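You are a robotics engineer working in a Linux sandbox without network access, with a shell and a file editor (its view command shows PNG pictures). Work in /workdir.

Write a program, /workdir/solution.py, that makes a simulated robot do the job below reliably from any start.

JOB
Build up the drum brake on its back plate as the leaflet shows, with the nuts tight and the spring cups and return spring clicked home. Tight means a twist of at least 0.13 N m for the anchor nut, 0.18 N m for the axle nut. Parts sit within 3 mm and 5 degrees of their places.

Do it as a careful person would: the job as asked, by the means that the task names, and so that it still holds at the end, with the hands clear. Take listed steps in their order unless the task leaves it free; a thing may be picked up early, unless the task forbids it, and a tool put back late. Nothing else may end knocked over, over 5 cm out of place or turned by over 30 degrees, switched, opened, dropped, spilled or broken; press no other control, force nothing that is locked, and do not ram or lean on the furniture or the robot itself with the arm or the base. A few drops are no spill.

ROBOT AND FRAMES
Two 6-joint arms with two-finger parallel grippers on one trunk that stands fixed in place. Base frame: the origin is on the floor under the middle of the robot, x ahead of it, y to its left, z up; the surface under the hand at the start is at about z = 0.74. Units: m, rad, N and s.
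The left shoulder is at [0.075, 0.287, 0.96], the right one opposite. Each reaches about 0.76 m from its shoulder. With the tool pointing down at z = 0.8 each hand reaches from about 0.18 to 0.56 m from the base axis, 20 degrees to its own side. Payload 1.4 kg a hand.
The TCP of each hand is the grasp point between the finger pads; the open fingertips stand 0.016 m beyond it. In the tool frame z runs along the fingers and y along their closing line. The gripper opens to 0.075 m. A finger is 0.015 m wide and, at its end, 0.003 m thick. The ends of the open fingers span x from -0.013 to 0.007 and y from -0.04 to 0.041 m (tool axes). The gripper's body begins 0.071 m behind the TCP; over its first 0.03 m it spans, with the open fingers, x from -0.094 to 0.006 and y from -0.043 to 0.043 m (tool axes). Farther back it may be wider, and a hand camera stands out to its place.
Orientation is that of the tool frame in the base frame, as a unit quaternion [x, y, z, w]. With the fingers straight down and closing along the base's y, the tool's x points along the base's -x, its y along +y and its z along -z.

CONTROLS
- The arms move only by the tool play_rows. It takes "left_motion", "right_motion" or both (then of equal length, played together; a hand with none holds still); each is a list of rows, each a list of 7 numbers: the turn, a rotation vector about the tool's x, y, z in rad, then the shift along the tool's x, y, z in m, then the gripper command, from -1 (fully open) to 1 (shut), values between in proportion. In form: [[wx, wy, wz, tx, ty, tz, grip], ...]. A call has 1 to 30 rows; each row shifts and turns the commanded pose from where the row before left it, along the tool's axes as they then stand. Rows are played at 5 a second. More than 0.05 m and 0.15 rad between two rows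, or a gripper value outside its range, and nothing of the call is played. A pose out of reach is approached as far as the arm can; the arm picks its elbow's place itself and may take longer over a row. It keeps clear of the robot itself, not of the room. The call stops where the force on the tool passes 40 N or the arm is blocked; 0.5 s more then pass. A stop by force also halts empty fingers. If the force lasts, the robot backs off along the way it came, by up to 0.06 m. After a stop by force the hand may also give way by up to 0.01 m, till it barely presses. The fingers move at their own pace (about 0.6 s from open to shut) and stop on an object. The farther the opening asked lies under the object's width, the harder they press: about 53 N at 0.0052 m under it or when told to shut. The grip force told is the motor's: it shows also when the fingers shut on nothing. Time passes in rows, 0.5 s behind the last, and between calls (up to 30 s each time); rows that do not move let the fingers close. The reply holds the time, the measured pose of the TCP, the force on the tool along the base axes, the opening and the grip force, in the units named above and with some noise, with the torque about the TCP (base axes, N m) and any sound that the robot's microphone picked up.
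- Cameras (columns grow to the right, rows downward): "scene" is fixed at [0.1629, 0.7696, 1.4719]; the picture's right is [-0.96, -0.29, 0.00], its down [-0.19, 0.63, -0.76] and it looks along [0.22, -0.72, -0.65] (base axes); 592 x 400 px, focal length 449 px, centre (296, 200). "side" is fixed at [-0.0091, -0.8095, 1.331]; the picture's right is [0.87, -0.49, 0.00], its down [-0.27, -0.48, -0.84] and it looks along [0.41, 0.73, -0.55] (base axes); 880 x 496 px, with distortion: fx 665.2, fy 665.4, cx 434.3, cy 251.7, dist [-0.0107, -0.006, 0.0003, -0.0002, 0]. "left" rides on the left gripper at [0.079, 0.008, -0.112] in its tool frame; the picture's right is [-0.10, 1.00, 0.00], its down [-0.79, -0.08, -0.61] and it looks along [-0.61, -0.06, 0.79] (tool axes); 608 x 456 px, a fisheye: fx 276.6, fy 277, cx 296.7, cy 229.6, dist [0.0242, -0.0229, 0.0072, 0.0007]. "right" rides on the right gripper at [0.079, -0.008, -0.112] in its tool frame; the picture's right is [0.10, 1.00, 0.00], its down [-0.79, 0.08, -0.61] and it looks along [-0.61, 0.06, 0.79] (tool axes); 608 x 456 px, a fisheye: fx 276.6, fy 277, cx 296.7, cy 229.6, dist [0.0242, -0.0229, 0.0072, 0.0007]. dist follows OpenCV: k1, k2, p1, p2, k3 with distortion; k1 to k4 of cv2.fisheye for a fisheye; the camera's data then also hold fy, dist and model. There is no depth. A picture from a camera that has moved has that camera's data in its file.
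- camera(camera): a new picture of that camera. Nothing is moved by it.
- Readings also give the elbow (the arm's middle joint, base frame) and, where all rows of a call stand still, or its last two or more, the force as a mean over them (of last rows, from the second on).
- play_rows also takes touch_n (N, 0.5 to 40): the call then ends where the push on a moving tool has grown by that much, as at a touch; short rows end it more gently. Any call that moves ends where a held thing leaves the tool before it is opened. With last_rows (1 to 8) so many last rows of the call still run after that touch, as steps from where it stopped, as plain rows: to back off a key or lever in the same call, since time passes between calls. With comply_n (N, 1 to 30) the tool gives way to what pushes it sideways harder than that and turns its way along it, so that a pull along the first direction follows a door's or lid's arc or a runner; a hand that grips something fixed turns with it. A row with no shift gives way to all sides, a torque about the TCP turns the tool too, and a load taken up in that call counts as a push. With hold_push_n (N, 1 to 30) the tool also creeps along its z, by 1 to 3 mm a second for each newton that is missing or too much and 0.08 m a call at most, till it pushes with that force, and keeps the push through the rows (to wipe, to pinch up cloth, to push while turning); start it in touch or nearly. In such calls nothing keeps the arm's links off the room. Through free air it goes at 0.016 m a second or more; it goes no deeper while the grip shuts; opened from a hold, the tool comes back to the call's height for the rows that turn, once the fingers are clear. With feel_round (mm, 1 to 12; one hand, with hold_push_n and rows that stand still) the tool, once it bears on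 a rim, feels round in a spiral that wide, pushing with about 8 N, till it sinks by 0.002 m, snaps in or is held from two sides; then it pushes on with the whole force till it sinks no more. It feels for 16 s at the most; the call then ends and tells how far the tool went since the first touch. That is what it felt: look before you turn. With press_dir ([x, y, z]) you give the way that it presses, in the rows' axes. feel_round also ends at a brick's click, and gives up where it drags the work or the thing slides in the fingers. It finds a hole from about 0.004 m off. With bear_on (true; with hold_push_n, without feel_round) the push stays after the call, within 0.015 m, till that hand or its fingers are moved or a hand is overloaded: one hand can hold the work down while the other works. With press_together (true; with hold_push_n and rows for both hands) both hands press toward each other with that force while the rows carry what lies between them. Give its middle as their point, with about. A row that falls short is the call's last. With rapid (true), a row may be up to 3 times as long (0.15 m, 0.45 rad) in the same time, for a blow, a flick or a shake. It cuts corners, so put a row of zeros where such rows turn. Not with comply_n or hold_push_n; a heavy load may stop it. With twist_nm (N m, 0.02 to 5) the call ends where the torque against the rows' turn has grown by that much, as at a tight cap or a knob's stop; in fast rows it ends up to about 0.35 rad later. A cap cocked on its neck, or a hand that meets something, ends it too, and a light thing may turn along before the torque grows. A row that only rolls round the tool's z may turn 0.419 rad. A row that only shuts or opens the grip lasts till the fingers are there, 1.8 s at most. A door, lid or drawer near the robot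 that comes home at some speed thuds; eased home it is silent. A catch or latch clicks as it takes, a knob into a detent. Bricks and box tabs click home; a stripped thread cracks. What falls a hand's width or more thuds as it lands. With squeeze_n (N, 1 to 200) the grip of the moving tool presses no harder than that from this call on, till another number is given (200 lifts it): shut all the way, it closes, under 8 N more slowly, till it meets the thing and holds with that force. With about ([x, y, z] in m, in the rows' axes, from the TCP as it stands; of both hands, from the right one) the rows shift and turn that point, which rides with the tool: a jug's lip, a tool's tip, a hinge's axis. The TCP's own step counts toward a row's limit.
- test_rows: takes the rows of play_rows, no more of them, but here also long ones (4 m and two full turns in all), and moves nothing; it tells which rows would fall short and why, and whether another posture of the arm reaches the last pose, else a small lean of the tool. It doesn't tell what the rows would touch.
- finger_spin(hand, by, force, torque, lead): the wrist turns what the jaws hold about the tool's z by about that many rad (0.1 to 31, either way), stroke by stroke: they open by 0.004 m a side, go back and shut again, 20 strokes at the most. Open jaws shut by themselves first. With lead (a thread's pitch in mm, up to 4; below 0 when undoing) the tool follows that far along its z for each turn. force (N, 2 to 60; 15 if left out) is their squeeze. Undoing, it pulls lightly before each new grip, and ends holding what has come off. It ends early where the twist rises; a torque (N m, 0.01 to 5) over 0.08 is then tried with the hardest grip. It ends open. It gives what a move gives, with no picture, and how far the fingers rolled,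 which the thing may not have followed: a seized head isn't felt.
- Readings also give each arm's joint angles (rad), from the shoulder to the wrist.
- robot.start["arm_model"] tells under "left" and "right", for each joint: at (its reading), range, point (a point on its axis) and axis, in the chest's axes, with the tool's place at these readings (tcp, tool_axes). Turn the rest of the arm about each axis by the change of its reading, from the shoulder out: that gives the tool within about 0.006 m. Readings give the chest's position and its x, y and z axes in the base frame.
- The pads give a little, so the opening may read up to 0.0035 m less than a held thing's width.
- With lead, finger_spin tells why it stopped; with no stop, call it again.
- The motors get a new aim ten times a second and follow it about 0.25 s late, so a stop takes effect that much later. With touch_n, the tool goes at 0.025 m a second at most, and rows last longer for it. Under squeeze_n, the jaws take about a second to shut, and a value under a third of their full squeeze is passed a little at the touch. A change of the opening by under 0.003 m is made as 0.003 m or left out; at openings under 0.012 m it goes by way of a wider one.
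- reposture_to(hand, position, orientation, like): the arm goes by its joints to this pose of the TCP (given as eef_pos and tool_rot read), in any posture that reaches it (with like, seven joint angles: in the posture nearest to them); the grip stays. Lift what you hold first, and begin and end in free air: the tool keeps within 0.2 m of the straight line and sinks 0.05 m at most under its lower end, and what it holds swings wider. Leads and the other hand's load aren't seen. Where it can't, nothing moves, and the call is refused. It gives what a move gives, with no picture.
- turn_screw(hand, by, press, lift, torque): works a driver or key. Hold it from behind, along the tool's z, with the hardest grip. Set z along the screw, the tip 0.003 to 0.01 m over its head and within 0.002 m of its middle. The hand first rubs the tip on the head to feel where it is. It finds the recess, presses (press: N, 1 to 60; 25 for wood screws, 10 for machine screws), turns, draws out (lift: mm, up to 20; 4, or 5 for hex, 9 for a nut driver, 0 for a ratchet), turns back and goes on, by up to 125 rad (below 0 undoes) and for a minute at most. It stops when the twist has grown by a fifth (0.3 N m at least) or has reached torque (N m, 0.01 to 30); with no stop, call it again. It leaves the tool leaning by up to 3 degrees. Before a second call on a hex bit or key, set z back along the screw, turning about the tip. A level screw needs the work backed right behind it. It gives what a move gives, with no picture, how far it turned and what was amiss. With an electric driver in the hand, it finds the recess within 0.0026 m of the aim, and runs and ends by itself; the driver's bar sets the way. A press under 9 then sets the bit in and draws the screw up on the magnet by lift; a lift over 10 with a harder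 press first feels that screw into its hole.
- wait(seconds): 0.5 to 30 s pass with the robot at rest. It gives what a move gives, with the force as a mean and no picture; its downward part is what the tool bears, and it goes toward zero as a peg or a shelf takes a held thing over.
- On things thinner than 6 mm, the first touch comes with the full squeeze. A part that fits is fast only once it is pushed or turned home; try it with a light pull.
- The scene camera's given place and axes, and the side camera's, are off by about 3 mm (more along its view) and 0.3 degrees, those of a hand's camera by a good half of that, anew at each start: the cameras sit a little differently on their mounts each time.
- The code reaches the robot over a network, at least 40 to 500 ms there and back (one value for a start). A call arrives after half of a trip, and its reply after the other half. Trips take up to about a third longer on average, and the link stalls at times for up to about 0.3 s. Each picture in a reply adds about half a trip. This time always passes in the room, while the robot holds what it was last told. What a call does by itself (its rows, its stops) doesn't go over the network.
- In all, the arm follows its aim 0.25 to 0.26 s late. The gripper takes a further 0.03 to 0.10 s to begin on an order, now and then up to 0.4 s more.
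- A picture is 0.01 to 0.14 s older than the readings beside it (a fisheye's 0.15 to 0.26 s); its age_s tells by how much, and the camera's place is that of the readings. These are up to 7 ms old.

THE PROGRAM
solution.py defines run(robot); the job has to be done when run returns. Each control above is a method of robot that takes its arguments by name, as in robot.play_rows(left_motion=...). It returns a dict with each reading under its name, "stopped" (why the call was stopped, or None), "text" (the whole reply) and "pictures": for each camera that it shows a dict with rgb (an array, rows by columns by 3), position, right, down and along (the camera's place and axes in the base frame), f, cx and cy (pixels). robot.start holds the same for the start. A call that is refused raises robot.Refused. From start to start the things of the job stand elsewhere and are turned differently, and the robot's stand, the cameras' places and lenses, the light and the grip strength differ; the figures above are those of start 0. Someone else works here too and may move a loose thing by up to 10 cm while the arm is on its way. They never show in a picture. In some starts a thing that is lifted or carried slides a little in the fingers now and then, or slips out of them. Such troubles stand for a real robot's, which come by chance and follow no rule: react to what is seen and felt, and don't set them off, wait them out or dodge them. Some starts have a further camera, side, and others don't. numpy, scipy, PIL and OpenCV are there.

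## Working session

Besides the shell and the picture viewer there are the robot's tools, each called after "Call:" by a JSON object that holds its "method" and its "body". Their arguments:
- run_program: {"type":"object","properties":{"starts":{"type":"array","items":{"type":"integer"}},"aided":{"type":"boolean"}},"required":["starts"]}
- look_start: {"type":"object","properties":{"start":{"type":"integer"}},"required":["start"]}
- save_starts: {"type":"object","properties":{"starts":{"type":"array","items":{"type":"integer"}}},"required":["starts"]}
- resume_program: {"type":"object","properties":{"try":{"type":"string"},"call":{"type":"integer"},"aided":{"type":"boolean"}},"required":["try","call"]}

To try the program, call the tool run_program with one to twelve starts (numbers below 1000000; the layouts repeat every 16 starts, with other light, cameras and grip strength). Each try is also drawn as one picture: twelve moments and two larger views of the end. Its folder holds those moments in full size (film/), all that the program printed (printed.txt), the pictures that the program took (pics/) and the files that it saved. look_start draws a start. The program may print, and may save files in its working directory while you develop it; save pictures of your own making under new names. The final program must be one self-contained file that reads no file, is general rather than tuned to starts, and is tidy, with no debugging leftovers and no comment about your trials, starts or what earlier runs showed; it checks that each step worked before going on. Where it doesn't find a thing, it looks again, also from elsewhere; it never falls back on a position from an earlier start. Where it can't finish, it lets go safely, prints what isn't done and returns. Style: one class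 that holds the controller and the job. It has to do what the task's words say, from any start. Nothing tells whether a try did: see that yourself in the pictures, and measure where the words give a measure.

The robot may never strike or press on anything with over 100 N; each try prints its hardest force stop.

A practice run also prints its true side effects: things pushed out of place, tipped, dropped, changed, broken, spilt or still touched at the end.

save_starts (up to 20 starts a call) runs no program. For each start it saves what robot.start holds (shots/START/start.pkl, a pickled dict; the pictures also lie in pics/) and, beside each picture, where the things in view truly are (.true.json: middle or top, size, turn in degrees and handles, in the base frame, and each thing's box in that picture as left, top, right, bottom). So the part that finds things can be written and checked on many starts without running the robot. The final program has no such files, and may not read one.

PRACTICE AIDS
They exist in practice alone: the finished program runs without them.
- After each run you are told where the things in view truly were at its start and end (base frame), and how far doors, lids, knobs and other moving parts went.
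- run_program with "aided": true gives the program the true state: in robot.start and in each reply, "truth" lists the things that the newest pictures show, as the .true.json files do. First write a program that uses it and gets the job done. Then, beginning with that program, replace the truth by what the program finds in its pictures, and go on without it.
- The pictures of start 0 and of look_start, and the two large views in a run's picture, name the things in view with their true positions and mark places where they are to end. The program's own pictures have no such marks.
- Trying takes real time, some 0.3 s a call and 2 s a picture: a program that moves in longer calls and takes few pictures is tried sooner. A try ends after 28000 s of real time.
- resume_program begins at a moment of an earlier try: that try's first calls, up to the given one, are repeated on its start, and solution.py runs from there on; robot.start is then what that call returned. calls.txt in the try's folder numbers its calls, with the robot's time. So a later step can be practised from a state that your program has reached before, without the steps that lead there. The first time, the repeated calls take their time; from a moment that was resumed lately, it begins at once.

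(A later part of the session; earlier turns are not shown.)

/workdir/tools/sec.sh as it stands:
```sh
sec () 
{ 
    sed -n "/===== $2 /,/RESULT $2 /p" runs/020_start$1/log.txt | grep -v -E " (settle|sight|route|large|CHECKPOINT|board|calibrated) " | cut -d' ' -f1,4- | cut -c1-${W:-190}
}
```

```bash
cd /workdir; . tools/sec.sh; for s in 67 71; do echo == $s; W=130 sec $s 5 | grep -v -E "stock|spring" | head -26; done; echo == 66; W=130 sec 66 5 | grep -v -E "stock|spring" | head -30
```

```text
== 67
234 ===== 5 camshaft
239 inspected camshaft [0.3845 0.3535 0.7655] 8.54e-07 0.354 camshaft/0:0.35 camshaft/0:0.33 camshaft/1:0.31
239 plan camshaft ('left', 0.25, 48) False
241 resight camshaft 0.309 [0.87 1.34 -0.97]
246 shut left 40.8 39.6 59.8
247 stopped stopped in row 12 (left hand): the held thing left the tool; the commanded pose is now the measured one
247 LOST camshaft 0
251 inspected camshaft [0.3816 0.3551 0.7653] 1.21e-06 0.331 camshaft/0:0.33 camshaft/0:0.33 camshaft/1:0.30
251 plan camshaft ('left', 0.17, 35) False
253 resight camshaft 0.405 [-0.5044 0.5276 -0.1851]
256 shut left 18.6 18.5 59.8
258 held camshaft [0.39 0.34 0.17 0.18 0.02 0.14] [0.22 0.01 -0.63 -0.04 0.22 -0.18]
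259 stopped stopped in row 9 (left hand): the held thing left the tool; the commanded pose is now the measured one
259 LOST camshaft 0
259 PUT False
261 NOT SEATED
269 inspected anchor nut [0.4271 0.0699 0.7493] 90 0.28 anchor nut/90:0.28 cup/90:0.26 cup/90:0.26
282 inspected cup [0.2574 -0.4817 0.751] 104 0.281 anchor nut/75:0.26 roller/81:0.25 cup/81:0.24
333 inspected roller [0.3109 0.1333 0.7633] 90 0.266 cup/90:0.26 anchor nut/90:0.26 roller/63:0.23
349 inspected washer [0.337 -0.2867 0.7642] 1.21e-06 0.548 washer/0:0.55 cup/180:0.25 cup/180:0.25
408 inspected anchor nut [0.4293 0.0704 0.7491] 90 0.285 anchor nut/90:0.28 cup/90:0.23 cup/90:0.20
427 RESULT 5 camshaft False 597
== 71
257 ===== 5 camshaft
265 inspected washer [0.3948 -0.2905 0.7649] 0 0.527 washer/0:0.53 cup/180:0.23 cup/180:0.23
323 inspected anchor nut [0.3482 -0.4695 0.7637] 74.5 0.257 cup/90:0.23 cup/90:0.23 anchor nut/90:0.22
391 inspected roller [0.3293 -0.2708 0.7524] 43.2 0.333 roller/43:0.33 roller/0:0.23 roller/0:0.23
396 inspected anchor nut [0.696 0.36 0.75] 39.9 0.25 roller/90:0.19 anchor nut/90:0.18 cup/39:0.18
400 inspected cup [0.3238 0.2082 0.7448] 1.21e-06 0.524 cup/0:0.52 cup/180:0.40 cup/180:0.40
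405 inspected washer [0.3944 -0.291 0.7651] 1.71e-06 0.552 washer/0:0.55 cup/180:0.24 cup/180:0.24
405 RESULT 5 camshaft False 420
== 66
228 ===== 5 camshaft
237 inspected camshaft [0.3631 0.096 0.7504] 86 0.317 camshaft/86:0.32 camshaft/86:0.32 camshaft/87:0.27
237 plan camshaft ('right', 0.53, 10) True
243 resight camshaft 0.206 [-0.04 -1.28 0.14]
247 shut right 13 12.5 54.1
254 held camshaft [0.13 0.04 0.09 0.01 0.17 -0.00] [0.47 -0.04 -3.77 -0.28 -1.59 0.89]
265 inspected camshaft [0.4121 -0.3643 0.7631] 86 0.33 camshaft/86:0.33 camshaft/86:0.30 camshaft/86:0.25
265 plan camshaft ('right', 1.42, 50) True
267 resight camshaft 0 [3.90 -4.04 2.69]
271 inspected camshaft [0.4119 -0.3642 0.7635] 86 0.307 camshaft/86:0.31 camshaft/86:0.31 camshaft/87:0.27
271 plan camshaft ('right', 2.33, 50) True
273 resight camshaft 0 [9.72 -6.53 6.27]
277 inspected camshaft [0.4121 -0.3641 0.7636] 86 0.316 camshaft/86:0.32 camshaft/86:0.31 camshaft/87:0.29
277 plan camshaft ('right', 3.33, 50) True
279 resight camshaft 0 [2.97 -4.52 2.23]
283 inspected camshaft [0.4122 -0.3641 0.7634] 86 0.298 camshaft/86:0.30 camshaft/86:0.30 camshaft/87:0.27
283 plan camshaft ('right', 4.37, 50) True
285 resight camshaft 0 [4.52 -4.87 3.08]
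289 inspected camshaft [0.4121 -0.3645 0.7637] 86 0.303 camshaft/86:0.30 camshaft/86:0.30 camshaft/87:0.27
289 plan camshaft ('right', 5.31, 50) True
291 resight camshaft 0 [2.78 -1.88 1.77]
295 inspected camshaft [0.4122 -0.3645 0.7635] 86 0.304 camshaft/86:0.30 camshaft/86:0.30 camshaft/87:0.27
295 plan camshaft ('right', 6.38, 50) True
297 resight camshaft 0 [1.36 -4.83 1.32]
301 inspected camshaft [0.4121 -0.3643 0.7636] 86 0.311 camshaft/86:0.31 camshaft/86:0.31 camshaft/87:0.27
301 plan camshaft ('right', 7.33, 50) True
303 resight camshaft 0 [4.48 -4.86 3.10]
307 inspected camshaft [0.4121 -0.3642 0.7635] 86 0.317 camshaft/86:0.32 camshaft/86:0.32 camshaft/87:0.29
307 plan camshaft ('right', 8.32, 50) True
309 resight camshaft 0 [-8.30 -1.52 -4.48]
```

```bash
cd /workdir; wc -l src/*; ls; ls tools tmp | head -150
```

```text
    16 src/00_head.py
   145 src/05_class.py
   170 src/10_geom.py
    60 src/15_shapes.py
   156 src/20_vision.py
   136 src/25_stain.py
   218 src/30_arm.py
   124 src/40_calib.py
   206 src/50_move.py
   307 src/60_find.py
   166 src/65_stock.py
   224 src/70_plan.py
   314 src/80_handle.py
   136 src/85_fasten.py
    50 src/87_cam.py
   168 src/90_job.py
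     4 src/99_run.py
  2600 total
exp
pics
runs
shots
solution.py
src
start0
tmp
tools
tmp:
a.txt
b.txt
bear_32.pkl
bear_33.pkl
bear_34.pkl
bear_35.pkl
bear_36.pkl
bear_37.pkl
bear_39.pkl
bear_40.pkl
bear_41.pkl
bear_44.pkl
bear_45.pkl
bear_46.pkl
boards.pkl
c1.py
c10.py
c11.py
c2.py
c3.py
c4.py
c5.py
c6.py
c7.py
c7_0.pkl
c7_1.pkl
c8.py
c9.pkl
c9.py
cases.pkl
dry.out
dry2.out
e1.py
e2.py
e3.py
e4.py
fake
found12.pkl
found13.pkl
found2.pkl
found4.pkl
found7.pkl
found9.pkl
g1.py
g2.py
g3.py
g4.py
g5.py
g6.py
guard.npz
handview.py
k1.pkl
k1.py
k2.py
k2_0.pkl
k2_1.pkl
k3.py
k4.py
k5.py
k6.py
k7.py
k8.py
kin.pkl
leaf.py
m.png
m1.png
m2.png
mem.txt
n1.py
n2.py
o1.txt
o2.txt
p1.py
p2.py
p3.py
pf0.pkl
pf1.pkl
pf16.pkl
pf3.pkl
pipe
ps.txt
r1.py
r2.py
s1.py
shift.pkl
sol_mod.py
springs.pkl
src_bak1
src_bak2
src_bak3
stock2.pkl
t1.py
t10.py
t11.py
t12.py
t13.py
t14.py
t15.py
t16.py
t17.py
t18.py
t19.py
t2.py
t20.py
t21.py
t22.py
t23.py
t24.py
t25.py
t3.py
t30.py
t31.py
t32.py
t33.py
t34.py
t35.py
t4.py
t40.py
t41.py
t5.py
t50.py
t51.py
t52.py
t53.py
t54.py
t55.py
t56.py
t57.py
t58.py
t59.py
t6.py
t60.py
t61.py
t62.py
t63.py
t64.py
t65.py
t7.py
t70.py
t71.py
t8.py
t9.py

tools:
ba0.py
ba1.py
base.py
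both.sh
build.py
```

```bash
cd /workdir; cat src/00_head.py src/05_class.py src/10_geom.py src/15_shapes.py
```

```text
"""Builds up the drum brake on its back plate with two soft arms and their hand cameras."""
import re
from itertools import chain, islice, product
from types import SimpleNamespace as Record

import cv2
import numpy as np
from scipy.spatial.transform import Rotation

MM = 0.001
DEG = np.pi / 180
HANDS = ("left", "right")
SIDE = {"left": -1, "right": 1}
UP = np.array([0.0, 0.0, 1.0])
DOWN = np.diag([-1.0, 1.0, -1.0])

# The arm: joint limits, the dead band that friction gives each joint, and the signs of the dither that beats it.
JOINT_LOW = np.array([-2.583, -1.535, 0.46, -1.535, 0.035, -2.059])
JOINT_HIGH = np.array([3.019, 2.059, 3.054, 1.535, 3.106, 2.059])
JOINT_MIDDLE = np.array([0.3, 0.7, 1.5, 1.0, 1.57, 0.0])
JOINT_HOME = np.array([0.0, 0.38, 1.58, 1.18, 1.35, 0.0])
PLAY = np.array([0.45, 1.5, 0.9, 0.8, 0.8, 0.8]) * DEG
DITHER = np.array([0.55, 1.7, -1.25, 0.85, 0.85, 0.9]) * DEG
STIFFNESS = np.array([80.0, 80.0, 80.0, 10.0, 10.0, 10.0])
SHOULDER = {name: np.array([0.06, -0.3 * SIDE[name], 0.96]) for name in HANDS}
# An arm's errors, their usual values and spreads: joint offsets, sag per rad and backlash; the arm's shift and tilt.
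ERROR_UNITS = np.r_[np.full(18, DEG), MM, MM, MM, DEG, DEG]
ARM_MEAN = ERROR_UNITS * np.r_[np.zeros(6), 0, 0.3, -0.15, -0.4, -0.35, 0, -0.19, -0.11, -0.04, -0.06, -0.14, -0.11, -1, 0, 2, 0, -1]
ARM_SPREAD = ERROR_UNITS * np.r_[0.7, 0.8, 0.9, 5, 2.5, 4, 0.2, 0.5, 0.5, 0.4, 0.4, 0.2, np.full(6, 0.08), 2, 2, 2, 0.3, 0.6]
TRUNK = ((0.07, 0.12, 2.0), (0.168, 0.45, 0.862))
WRIST_TO_TCP = np.array([0.044, 0.0, 0.1663])
FULL_OPENING = 0.075
CAMERA_MOUNT = {"left": (0.079, 0.008, -0.1118, -0.4964, -0.5470, 1.6018),
                "right": (0.079, -0.008, -0.1118, -0.5345, -0.4838, 1.4152)}

# A finger in the tool frame, in mm: along z, the span in x and the thickness; and its two outlines as the camera sees them.
FINGER = np.array([[16, -6, 5.5, 3], [10, -10, 6.5, 3.5], [0, -17, 7, 5], [-10, -24, 8, 6.5], [-30, -38, 9, 13],
                   [-45, -52, 10, 20], [-62, -90, 11, 28]])
FINGER_LINES = (((-0.5, -0.3, 16.4), (-7.5, 0, 13.9), (-13.5, -0.5, 4.9), (-33.5, -0.4, -25.1)),
                ((3.5, 4.7, 14.9), (6.5, 5, -0.1), (7.5, 5.6, -10.1), (8, 8.5, -20.1), (8.5, 12.2, -30.1), (9.5, 17.2, -45.1)))

# Hand stances: x, y toward the hand's own side, z, heading toward that side and tilt (degrees).
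PARKED = (0.3, 0.4, 0.98, 15, 5)
DETOURS = ((0.36, 0.2, 1.0, -10, 5), (0.4, 0.05, 1.0, -30, 10), PARKED)
SURVEY = ((0.3, 0.44, 0.95, 10, 3), (0.3, 0.26, 0.95, -10, 3), (0.3, 0.07, 0.95, -25, 5), (0.43, 0.07, 0.95, -25, 18),
          (0.45, 0.25, 0.95, -20, 14), (0.45, 0.43, 0.95, 15, 16), (0.57, 0.41, 0.95, 5, 33), (0.57, 0.25, 0.95, -10, 32),
          (0.54, 0.08, 0.95, -20, 35))

# The patches of the table that a hand looks over again: x from the plate, and y toward the hand's own side.
PATCHES = ((-0.13, 0.43), (0, 0.43), (0.13, 0.43), (0.13, 0.29), (0, 0.29), (-0.13, 0.29), (-0.13, 0.15), (0, 0.15), (0.13, 0.15),
           (0.05, 0.02), (-0.13, 0.02))

TABLE_GUESS = 0.74
PLATE_HEIGHT = 0.05
BOARD_HEIGHT = 0.012
WORK_AREA = (0.17, 0.85, -0.65, 0.65)
MAP_CELL = 0.002
BLOB_FLOOR = 0.15

# Places on the plate, the left shoe and the left board, in mm.
SIDES = (1, -1)
ANCHOR_PIN = (-80, 24)
STEADY_PIN = (0, 88)
ROLLER_PIN = (81.9, 22.3)
SPRING_POST = (45.5, 71.8)
CAM_HOLE = (82, 0)
CAM_HEAD = np.array([(9.3, -21), (9.3, 7.9), (5.7, 16), (-1, 20.4)])
TABLE_EDGES = (-200, -410)
CAMSHAFT_HOLDER = (60.2, 15.3)
SPRING_BLOCKS = (-138.4, 0, 16)
COIL_RADIUS = 6.35
COIL_END = 42
RING_RISE = 4.2
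RING_WIRE = 1.25
RAG_HEAP = ((0, 110), (25, 102), (50, 85), (75, 60))

# Each kind of part: how many, its colour, its order of symmetry about z (0: round), whether either end may be up,
# and the tilts (degrees, about its y) at which it lies still.
KINDS = {name: Record(count=count, colour=colour, order=order, reversible=reversible, rests=rests)
         for name, count, colour, order, reversible, rests in (
             ("anchor bush", 2, "brass", 0, True, (0, 90)),
             ("cam bush", 1, "brass", 0, False, (0, 180, 74, 86)),
             ("left shoe", 1, "grey", 1, False, (0,)),
             ("right shoe", 1, "grey", 1, False, (0,)),
             ("camshaft", 1, "grey", 2, False, (0, 180, 86)),
             ("roller", 2, "grey", 0, True, (0, 90)),
             ("link", 1, "grey", 2, True, (0,)),
             ("anchor nut", 2, "grey", 6, True, (0, 90)),
             ("steady spring", 2, "blue", 0, True, (0, 90)),
             ("cup", 2, "grey", 0, False, (0, 180, 90)),
             ("return spring", 1, "red", 2, False, (0, 75, 180)),
             ("hub", 1, "grey", 0, False, (0,)),
             ("washer", 1, "grey", 0, True, (0,)),
             ("axle nut", 1, "brass", 6, True, (0, 90)))}
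CLIPS = ("cup", "return spring")
ROUND_THE_CAM = ("camshaft", "roller", "return spring")
LARGE = ("left shoe", "right shoe", "hub", "return spring", "link", "camshaft")

# Where each kind can be pinched, in mm: the point, a direction, the width, and whether the fingers close along
# that direction or anywhere across it.
X, Y, Z = np.eye(3)
ALONG, ACROSS = True, False
FLATS = [(np.cos(angle), np.sin(angle), 0) for angle in np.arange(0, 180, 60) * DEG]
WALL = [np.array([np.cos(angle), np.sin(angle), 0]) for angle in np.array([84, 90, 96]) * DEG]
PINCHES = {
    "anchor bush": [((0, 0, 10.5), Z, 17, ACROSS), ((0, 0, 9.5), Z, 19, ALONG)],
    "cam bush": [((0, 0, 18), Z, 28, ACROSS), ((0, 0, 5), Z, 18.4, ACROSS), ((0, 0, 10.5), Z, 21, ALONG)],
    "left shoe": [(110.75 * way + 27 * Z, way, 7.5, ALONG) for way in WALL],
    "right shoe": [(-110.75 * way + 27 * Z, way, 7.5, ALONG) for way in WALL],
    "camshaft": [((0, 0, 46), X, 18.6, ALONG), ((0, 0, 44), (0.09, 0.996, 0), 40.8, ALONG), ((0, 0, 15), Z, 13, ACROSS)],
    "roller": [((0, 0, 9), Z, 20.7, ACROSS), ((0, 0, 7), Z, 14, ALONG)],
    "link": [((0, y, z), X, 24, ALONG) for y, z in ((0, 5.5), (22, 3), (-22, 3))],
    "anchor nut": [((0, 0, 6), way, 16.8, ALONG) for way in FLATS] + [((0, 0, 4.9), Y, 19.4, ALONG), ((0, 0, 4.9), Z, 9.8, ALONG)],
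    "steady spring": [((0, 0, 8), Z, 15.6, ACROSS)],
    "cup": [((0, 0, 5), Z, 18.8, ACROSS), ((0, 0, 4.6), Z, 9.2, ALONG)],
    "return spring": [((0, y, 0), Y, 12.8, ACROSS) for y in (0, 16, -16, 30, -30)],
    "hub": [((0, 0, 41), Z, 46.6, ACROSS)],
    "washer": [((0, 0, 3), Z, 36, ACROSS)],
    "axle nut": [((0, 0, 7.5), way, 24, ALONG) for way in FLATS] + [((0, 0, 6.5), Y, 27.7, ALONG), ((0, 0, 6.5), Z, 13, ALONG)]}
CAM_PINCHES = [((0, 0, 45), way, 2 * np.abs(CAM_HEAD @ way[:2]).max(), ALONG)
               for way in [(np.sin(angle), np.cos(angle), 0) for angle in np.array([-36, -24, -12, 5, 19, 33, 45, 90]) * DEG]]
PAD = np.array([0, 0, 10.5 * MM])
TILTS = np.r_[np.arange(-40, 45, 5), np.arange(45, 61, 2.5)] * DEG
# Where room is short, a pinch may be moved ahead and up by so many mm.
NUDGES = ((0, 0), (0, 2), (3, 0), (-3, 0), (0, 4), (3, 3), (-3, 3), (0, 6), (0, 8), (0, 12))
# The tries to get a part onto its pin: the steps by which the aim is moved ahead and aside, and whether the part leans.
TRIES = ((0, 0, True), (0, 0, True), (0, 0, False), (1, 0, True), (-1, 0, True), (0, 0, True), (0, 1, False), (0, -1, False))

# The nuts are run down in a light grip, which slips before the plate would turn, and are then tried with a set torque.
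THREAD_PITCH = 1.5 * MM
THREAD_LENGTH = 9 * MM
SPANNER_PLAY = 14 * MM
SPANNER_SQUEEZE = 15
PROOF_TORQUE = {"anchor nut": 0.33, "axle nut": 0.4}
CLICK_FORCES = (20, 24, 28)

EDGE_FLOOR = 2.5
GRAIN_FLOOR = 5.0
EDGE_NOISE = 0.7
# A colour's stain: the two channels whose ratio tells it from wood, where the stain begins, how soon it is full,
# and within how many mm of a part it counts as that part's.
STAINS = {"grey": (2, 0, 0.05, 0.33, 5), "blue": (2, 0, 0.3, 0.5, 5), "brass": (1, 2, 0.1, 0.35, 5), "red": (0, 1, 0.12, 0.3, 20)}
# How much a grey face stains, by the upward part of the ray that it mirrors.
SHEEN = ((-1, 0.25), (0.15, 1))


class BrakeBuilder:
    """Controller and job: sees the parts, plans the grips and builds up the brake."""

    def __init__(self, robot):
        self.robot = robot
        self.hands = [self.make_hand(name) for name in HANDS]
        self.snapped, self.cam_square = False, True
        self.take_reply(robot.start)
        self.shapes = self.make_shapes()
        self.plate = Record(kind="plate", shape=self.shapes["plate"], pose=self.frame((0.5, 0, TABLE_GUESS + PLATE_HEIGHT)))
        self.plate_guess = self.plate.pose[:3, 3].copy()
        self.surroundings = self.body("surroundings", self.plate.pose)
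        self.site, self.spent, self.stops, self.done = None, [], 0, 0
        self.boards, self.loose, self.mounted, self.sightings = [], [], [], []

    # ------------------------------------------------------------------ frames and shapes

    @staticmethod
    def frame(position=(0, 0, 0), turn=(0, 0, 0)):
        """A 4 x 4 pose from a position and a rotation vector or matrix."""
        pose = np.eye(4)
        turn = np.array(turn, float)
        pose[:3, :3] = turn if turn.ndim == 2 else cv2.Rodrigues(turn)[0]
        pose[:3, 3] = position
        return pose

    @staticmethod
    def inverse(pose):
        back = np.eye(4)
        back[:3, :3] = pose[:3, :3].T
        back[:3, 3] = -pose[:3, 3] @ pose[:3, :3]
        return back

    @staticmethod
    def carry(pose, points):
        return np.asarray(points) @ pose[:3, :3].T + pose[:3, 3]

    @staticmethod
    def twist(pose):
        """Shift and rotation vector of a pose, as six numbers."""
        return np.r_[pose[:3, 3], Rotation.from_matrix(pose[:3, :3]).as_rotvec()]

    @staticmethod
    def arc(radius, start=0.0, end=360.0, at=(0, 0)):
        """Points of an arc; lengths in mm, angles in degrees."""
        count = int(np.clip(abs(end - start) * DEG * radius / 1.2, abs(end - start) / 15, abs(end - start) / 1.5))
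        angles = np.linspace(start, end, count + 1, endpoint=abs(end - start) < 360) * DEG
        return np.c_[np.cos(angles), np.sin(angles)] * radius + at

    @staticmethod
    def prism(outline, low, high, *holes):
        """An upright prism (given in mm) with its outlines and a table of signed distances."""
        size = np.ptp(outline, axis=0).max() * MM
        loops = []
        for loop in (outline, *holes):
            loop = np.array(loop, float) * MM
            ahead = np.roll(loop, -1, axis=0)
            pieces = np.ceil(np.linalg.norm(ahead - loop, axis=1) / max(1.5 * MM, size / 70)).astype(int)
            loop = np.vstack([np.linspace(a, b, n, endpoint=False) for a, b, n in zip(loop, ahead, pieces)])
            area = cv2.contourArea(loop.astype(np.float32), True)
            loops.append(loop if (area > 0) == (not loops) else loop[::-1])
        cell = max(0.15 * MM, size / 450)
        margin = min(size, 20 * MM)
        corner = loops[0].min(0) - margin
        columns, rows = ((loops[0].max(0) + margin - corner) / cell).astype(int) + 1
        inside = np.zeros((rows, columns), np.uint8)
        cv2.fillPoly(inside, [np.round((loop - corner) / cell * 16).astype(np.int32) for loop in loops], 1, shift=4)
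        table = (cv2.distanceTransform(1 - inside, cv2.DIST_L2, 5)
                 - np.maximum(cv2.distanceTransform(inside, cv2.DIST_L2, 5) - 1, 0)) * cell
        middle = (loops[0].min(0) + loops[0].max(0)) / 2
        return Record(loops=loops, low=low * MM, high=high * MM, cell=cell, corner=corner, table=table.astype(np.float16),
                      middle=middle, radius=np.linalg.norm(loops[0] - middle, axis=1).max())

    def tube(self, outer, low, high, bore=0.0, at=(0, 0)):
        return self.prism(self.arc(outer / 2, at=at), low, high, *([self.arc(bore / 2, at=at)] if bore else []))

    @staticmethod
    def shape(*prisms):
        """A rigid shape of prisms, with all their outline segments in flat arrays."""
        starts, ends, spans, follows = [], [], [], []
        for prism in prisms:
            for loop in prism.loops:
                follows.append(np.roll(np.arange(len(loop)), -1) + sum(map(len, starts)))
                starts.append(loop)
                ends.append(np.roll(loop, -1, axis=0))
                spans.append(np.tile([prism.low, prism.high], (len(loop), 1)))
        starts, ends, spans = np.vstack(starts), np.vstack(ends), np.vstack(spans)
        along = (ends - starts) / np.linalg.norm(ends - starts, axis=1, keepdims=True)
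        balls = np.vstack([np.c_[ends, spans[:, level], np.zeros(len(ends))] for level in (0, 1)])
        low, high = balls[:, :3].min(0), balls[:, :3].max(0)
        return Record(prisms=prisms, middles=(starts + ends) / 2, ends=ends, along=along, spans=spans, balls=balls,
                      follows=np.concatenate(follows), low=low, high=high, centre=(low + high) / 2)

    @staticmethod
    def rods(*lines):
        """A shape of round rods, each given in mm as its radius and the points that it runs through."""
        balls, directions = [], []
        for radius, line in lines:
            for a, b in zip(np.array(line[:-1]) * MM, np.array(line[1:]) * MM):
                length = np.linalg.norm(b - a)
                count = int(np.ceil(length / (1.5 * MM)))
                balls.append(np.c_[a + np.outer((np.arange(count) + 0.5) / count, b - a), np.full(count, radius * MM)])
                directions.append(np.tile((b - a) / length, (count, 1)))
        balls = np.vstack(balls)
        low, high = (balls[:, :3] - balls[:, 3:]).min(0), (balls[:, :3] + balls[:, 3:]).max(0)
        return Record(prisms=(), balls=balls, directions=np.vstack(directions), low=low, high=high, centre=(low + high) / 2)

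    @staticmethod
    def outline_distance(prism, points):
        """Signed distance of points from a prism's outline, seen along its axis."""
        cells = (points[..., :2] - prism.corner) / prism.cell
        kept = np.clip(cells, 0, np.array(prism.table.shape[::-1]) - 1)
        index = (kept + 0.5).astype(int)
        near = prism.table[index[..., 1], index[..., 0]].astype(float)
        beyond = np.hypot(*np.moveaxis(cells - kept, -1, 0)) * prism.cell
        far = np.hypot(*np.moveaxis(points[..., :2] - prism.middle, -1, 0)) - prism.radius
        return np.where(beyond > 0, np.maximum(np.hypot(near, beyond), far), near)

    def distance(self, bodies, points, limit=0.03):
        """Signed distance of each point from the nearest of the bodies, up to a limit."""
        flat = points.reshape(-1, 3)
        nearest = np.full(len(flat), limit)
        for body in bodies:
            local = self.carry(self.inverse(body.pose), flat)
            close = np.flatnonzero(np.all((local > body.shape.low - limit) & (local < body.shape.high + limit), axis=1))
            if len(close):
                local = local[close]
                for ball in () if body.shape.prisms else body.shape.balls[::2]:
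                    nearest[close] = np.minimum(nearest[close], np.linalg.norm(local - ball[:3], axis=1) - ball[3])
                for prism in body.shape.prisms:
                    across = self.outline_distance(prism, local)
                    along = np.maximum(prism.low - local[:, 2], local[:, 2] - prism.high)
                    gap = np.hypot(np.maximum(across, 0), np.maximum(along, 0)) + np.minimum(np.maximum(across, along), 0)
                    nearest[close] = np.minimum(nearest[close], gap)
        return nearest.reshape(points.shape[:-1])

    def hidden(self, bodies, points, eye):
        """Which points the bodies hide from the eye."""
        covered = np.zeros(len(points), bool)
        steps = np.array([0.04, 0.2, 0.35, 0.5, 0.65, 0.8, 0.96])
        for body in bodies:
            back = self.inverse(body.pose)
            local = self.carry(back, points)
            ray = self.carry(back, eye) - local + 1e-9
            flat = (ray[:, :2] ** 2).sum(1)
            for prism in body.shape.prisms:
                offset = prism.middle - local[:, :2]
                mid = (offset * ray[:, :2]).sum(1) / flat
                half = np.sqrt(np.maximum(mid ** 2 - ((offset ** 2).sum(1) - prism.radius ** 2) / flat, 0))
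                levels = (np.array([[prism.low + 0.1 * MM], [prism.high - 0.1 * MM]]) - local[:, 2]) / ray[:, 2]
                enter = np.maximum(np.maximum(levels.min(0), mid - half), 0)
                leave = np.minimum(np.minimum(levels.max(0), mid + half), 1)
                hit = np.flatnonzero((leave > enter) & ~covered)
                if len(hit):
                    share = enter[hit, None] + (leave - enter)[hit, None] * steps
                    samples = local[hit, None] + ray[hit, None] * share[..., None]
                    covered[hit] = self.outline_distance(prism, samples).min(1) < -0.1 * MM - prism.cell
        return covered

    def contour(self, body, eye):
        """A body's edges and silhouettes that face the eye: points, directions and ways to the nearer twin edge."""
        shape, turn = body.shape, body.pose[:3, :3].T
        local = self.carry(self.inverse(body.pose), eye)
        if not shape.prisms:
            aside = np.cross(shape.directions, local - shape.balls[:, :3])
            aside *= shape.balls[:, 3:] / np.linalg.norm(aside, axis=1, keepdims=True)
            points = np.vstack([shape.balls[:, :3] + aside, shape.balls[:, :3] - aside])
            return self.carry(body.pose, points), np.tile(shape.directions @ turn, (2, 1)), np.zeros_like(points)
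        sight = local[:2] - shape.middles
        facing = sight[:, 0] * shape.along[:, 1] > sight[:, 1] * shape.along[:, 0]
        points, directions, twins = [], [], []
        for level, exposed in ((0, local[2] < shape.spans[:, 0]), (1, local[2] > shape.spans[:, 1])):
            seen = np.flatnonzero(facing | exposed)
            twins.append(np.outer((shape.spans[seen, 1 - level] - shape.spans[seen, level]) * ~exposed[seen], UP))
            points.append(np.c_[shape.middles[seen], shape.spans[seen, level]])
            directions.append(np.c_[shape.along[seen], np.zeros(len(seen))])
        for index in np.flatnonzero(facing != facing[shape.follows]):
            low, high = shape.spans[index]
            count = max(1, int((high - low) / (1.5 * MM)))
            heights = low + (np.arange(count) + 0.5) * (high - low) / count
            points.append(np.c_[np.tile(shape.ends[index], (count, 1)), heights])
            directions.append(np.tile(UP, (count, 1)))
            twins.append(np.zeros((count, 3)))
        return self.carry(body.pose, np.vstack(points)), np.vstack(directions) @ turn, np.vstack(twins) @ turn

    @staticmethod
    def box(x0, x1, y0, y1):
        return np.array([(x0, y0), (x1, y0), (x1, y1), (x0, y1)], float)

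    def nut_shape(self, flats, height, bore):
        corners = np.arange(30, 360, 60) * DEG
        return self.shape(self.prism(np.c_[np.cos(corners), np.sin(corners)] * flats / 3 ** 0.5, 0, height, self.arc(bore / 2)))

    def shoe_shape(self, side):
        """A shoe about the plate's middle: web, rim, lining, roller pin and spring post."""
        arc, prism, mirror = self.arc, self.prism, np.array([1, side])
        eye, hole, nose, post = np.array([ANCHOR_PIN, STEADY_PIN, ROLLER_PIN, SPRING_POST])
        web = np.vstack([arc(72, 33, 148), arc(16.6, -10, -180, eye), arc(107, 148, 32), arc(11, 0, -132, nose)])
        rim = np.vstack([arc(110, 32, 148), arc(107, 148, 32)])
        lining = np.vstack([arc(114.5, 37.6, 142.4), arc(110, 142.4, 37.6)])
        return self.shape(prism(web * mirror, 15, 19, arc(9.25, at=eye) * mirror, arc(4.3, at=hole) * mirror),
                          prism(rim * mirror, 0, 34), prism(lining * mirror, 0, 34),
                          self.tube(7.8, 19, 31.5, at=nose * mirror), self.tube(4.6, 19, 28.5, at=post * mirror))

    def return_spring_shape(self):
        """The coil along y, and the wires and rings that run on from its top."""
        reach, ring = SPRING_POST[1], np.c_[self.arc(5.4, 0, 359), np.full(len(self.arc(5.4, 0, 359)), RING_RISE)]
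        wires = [[(0, COIL_END * side, RING_RISE), (0, (reach - 5.4) * side, RING_RISE)] for side in SIDES]
        rings = [ring + [0, reach * side, 0] for side in SIDES]
        return self.rods((COIL_RADIUS, [(0, -COIL_END, 0), (0, COIL_END, 0)]), *[(RING_WIRE, line) for line in wires + rings])

    def make_shapes(self):
        """The things of the job, in mm, each as it stands when mounted."""
        tube, prism, shape, arc, box = self.tube, self.prism, self.shape, self.arc, self.box
        anchors, steadies = ([np.multiply(pin, (1, side)) for side in SIDES] for pin in (ANCHOR_PIN, STEADY_PIN))
        slab = prism(box(-165, 165, -120, 120), -12, 0)
        return {
            "plate": shape(prism(arc(122), -4, 0, arc(10, at=CAM_HOLE)), tube(60, 0, 4.2), tube(33.3, 4.2, 26),
                           tube(20, 26, 74), tube(16, 74, 96), *[tube(10, 0, 20, at=pin) for pin in anchors],
                           *[tube(9.5, 20, 36, at=pin) for pin in anchors], *[tube(6, 0, 40, at=pin) for pin in steadies]),
            "stand": shape(prism(box(-95, 95, -95, 95), -50, -4)),
            "surroundings": shape(*[prism(box(168 + 0.57 * z, 420, -226, 230), z - 50, z - 20) for z in range(0, 280, 30)],
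                                  *[prism(arc(radius, at=(62, 580)), z - 50, z - 25) for z, radius in RAG_HEAP]),
            "patch": shape(prism(box(-90, 90, -90, 90), -38, -37)),
            "left board": shape(slab, tube(30.7, 0, 16, 15.3, CAMSHAFT_HOLDER), tube(36, 0, 7, 21, (-83.2, 88.5)),
                                *[prism(box(-150.4, -126.4, y - 10, y + 10), 0, 16) for y in (-72.5, 72.5)],
                                *[prism(box(-97, -66, y - 3, y + 3), 0, 8) for y in (-55, -75)]),
            "right board": shape(slab, *[prism(box(-125, -94, y - 2, y + 2), 0, 8) for y in (52, 76)]),
            "anchor bush": shape(tube(17, 0, 19, 11.4)),
            "cam bush": shape(tube(18.4, 0, 12.7, 14.7), tube(28, 12.7, 21, 14.7)),
            "left shoe": self.shoe_shape(1),
            "right shoe": self.shoe_shape(-1),
            "camshaft": shape(tube(13, 0, 24.4), tube(17.2, 24.4, 36), prism(np.vstack([CAM_HEAD, -CAM_HEAD]), 36, 50)),
            "roller": shape(tube(20.7, 0, 14, 9.7)),
            "link": shape(prism(np.vstack([arc(12, 0, 180, (0, 24)), arc(12, 180, 360, (0, -24))]), 0, 5,
                                arc(5.8, at=(0, 24)), arc(5.8, at=(0, -24)))),
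            "anchor nut": self.nut_shape(16.8, 9.8, 11.2),
            "steady spring": shape(tube(15.6, 0, 13.6, 12)),
            "cup": shape(tube(18.8, 0, 9.2, 14.8), tube(17.5, -0.3, 3.2, 7)),
            "return spring": self.return_spring_shape(),
            "hub": shape(tube(46.6, 0, 20), tube(96, 20, 29), tube(46.6, 29, 52, 38), tube(38, 29, 52, 25.2), tube(25.2, 0, 52, 21.6)),
            "washer": shape(tube(36, 0, 4.2, 18.1)),
            "axle nut": self.nut_shape(24, 13, 17.2),
        }
```

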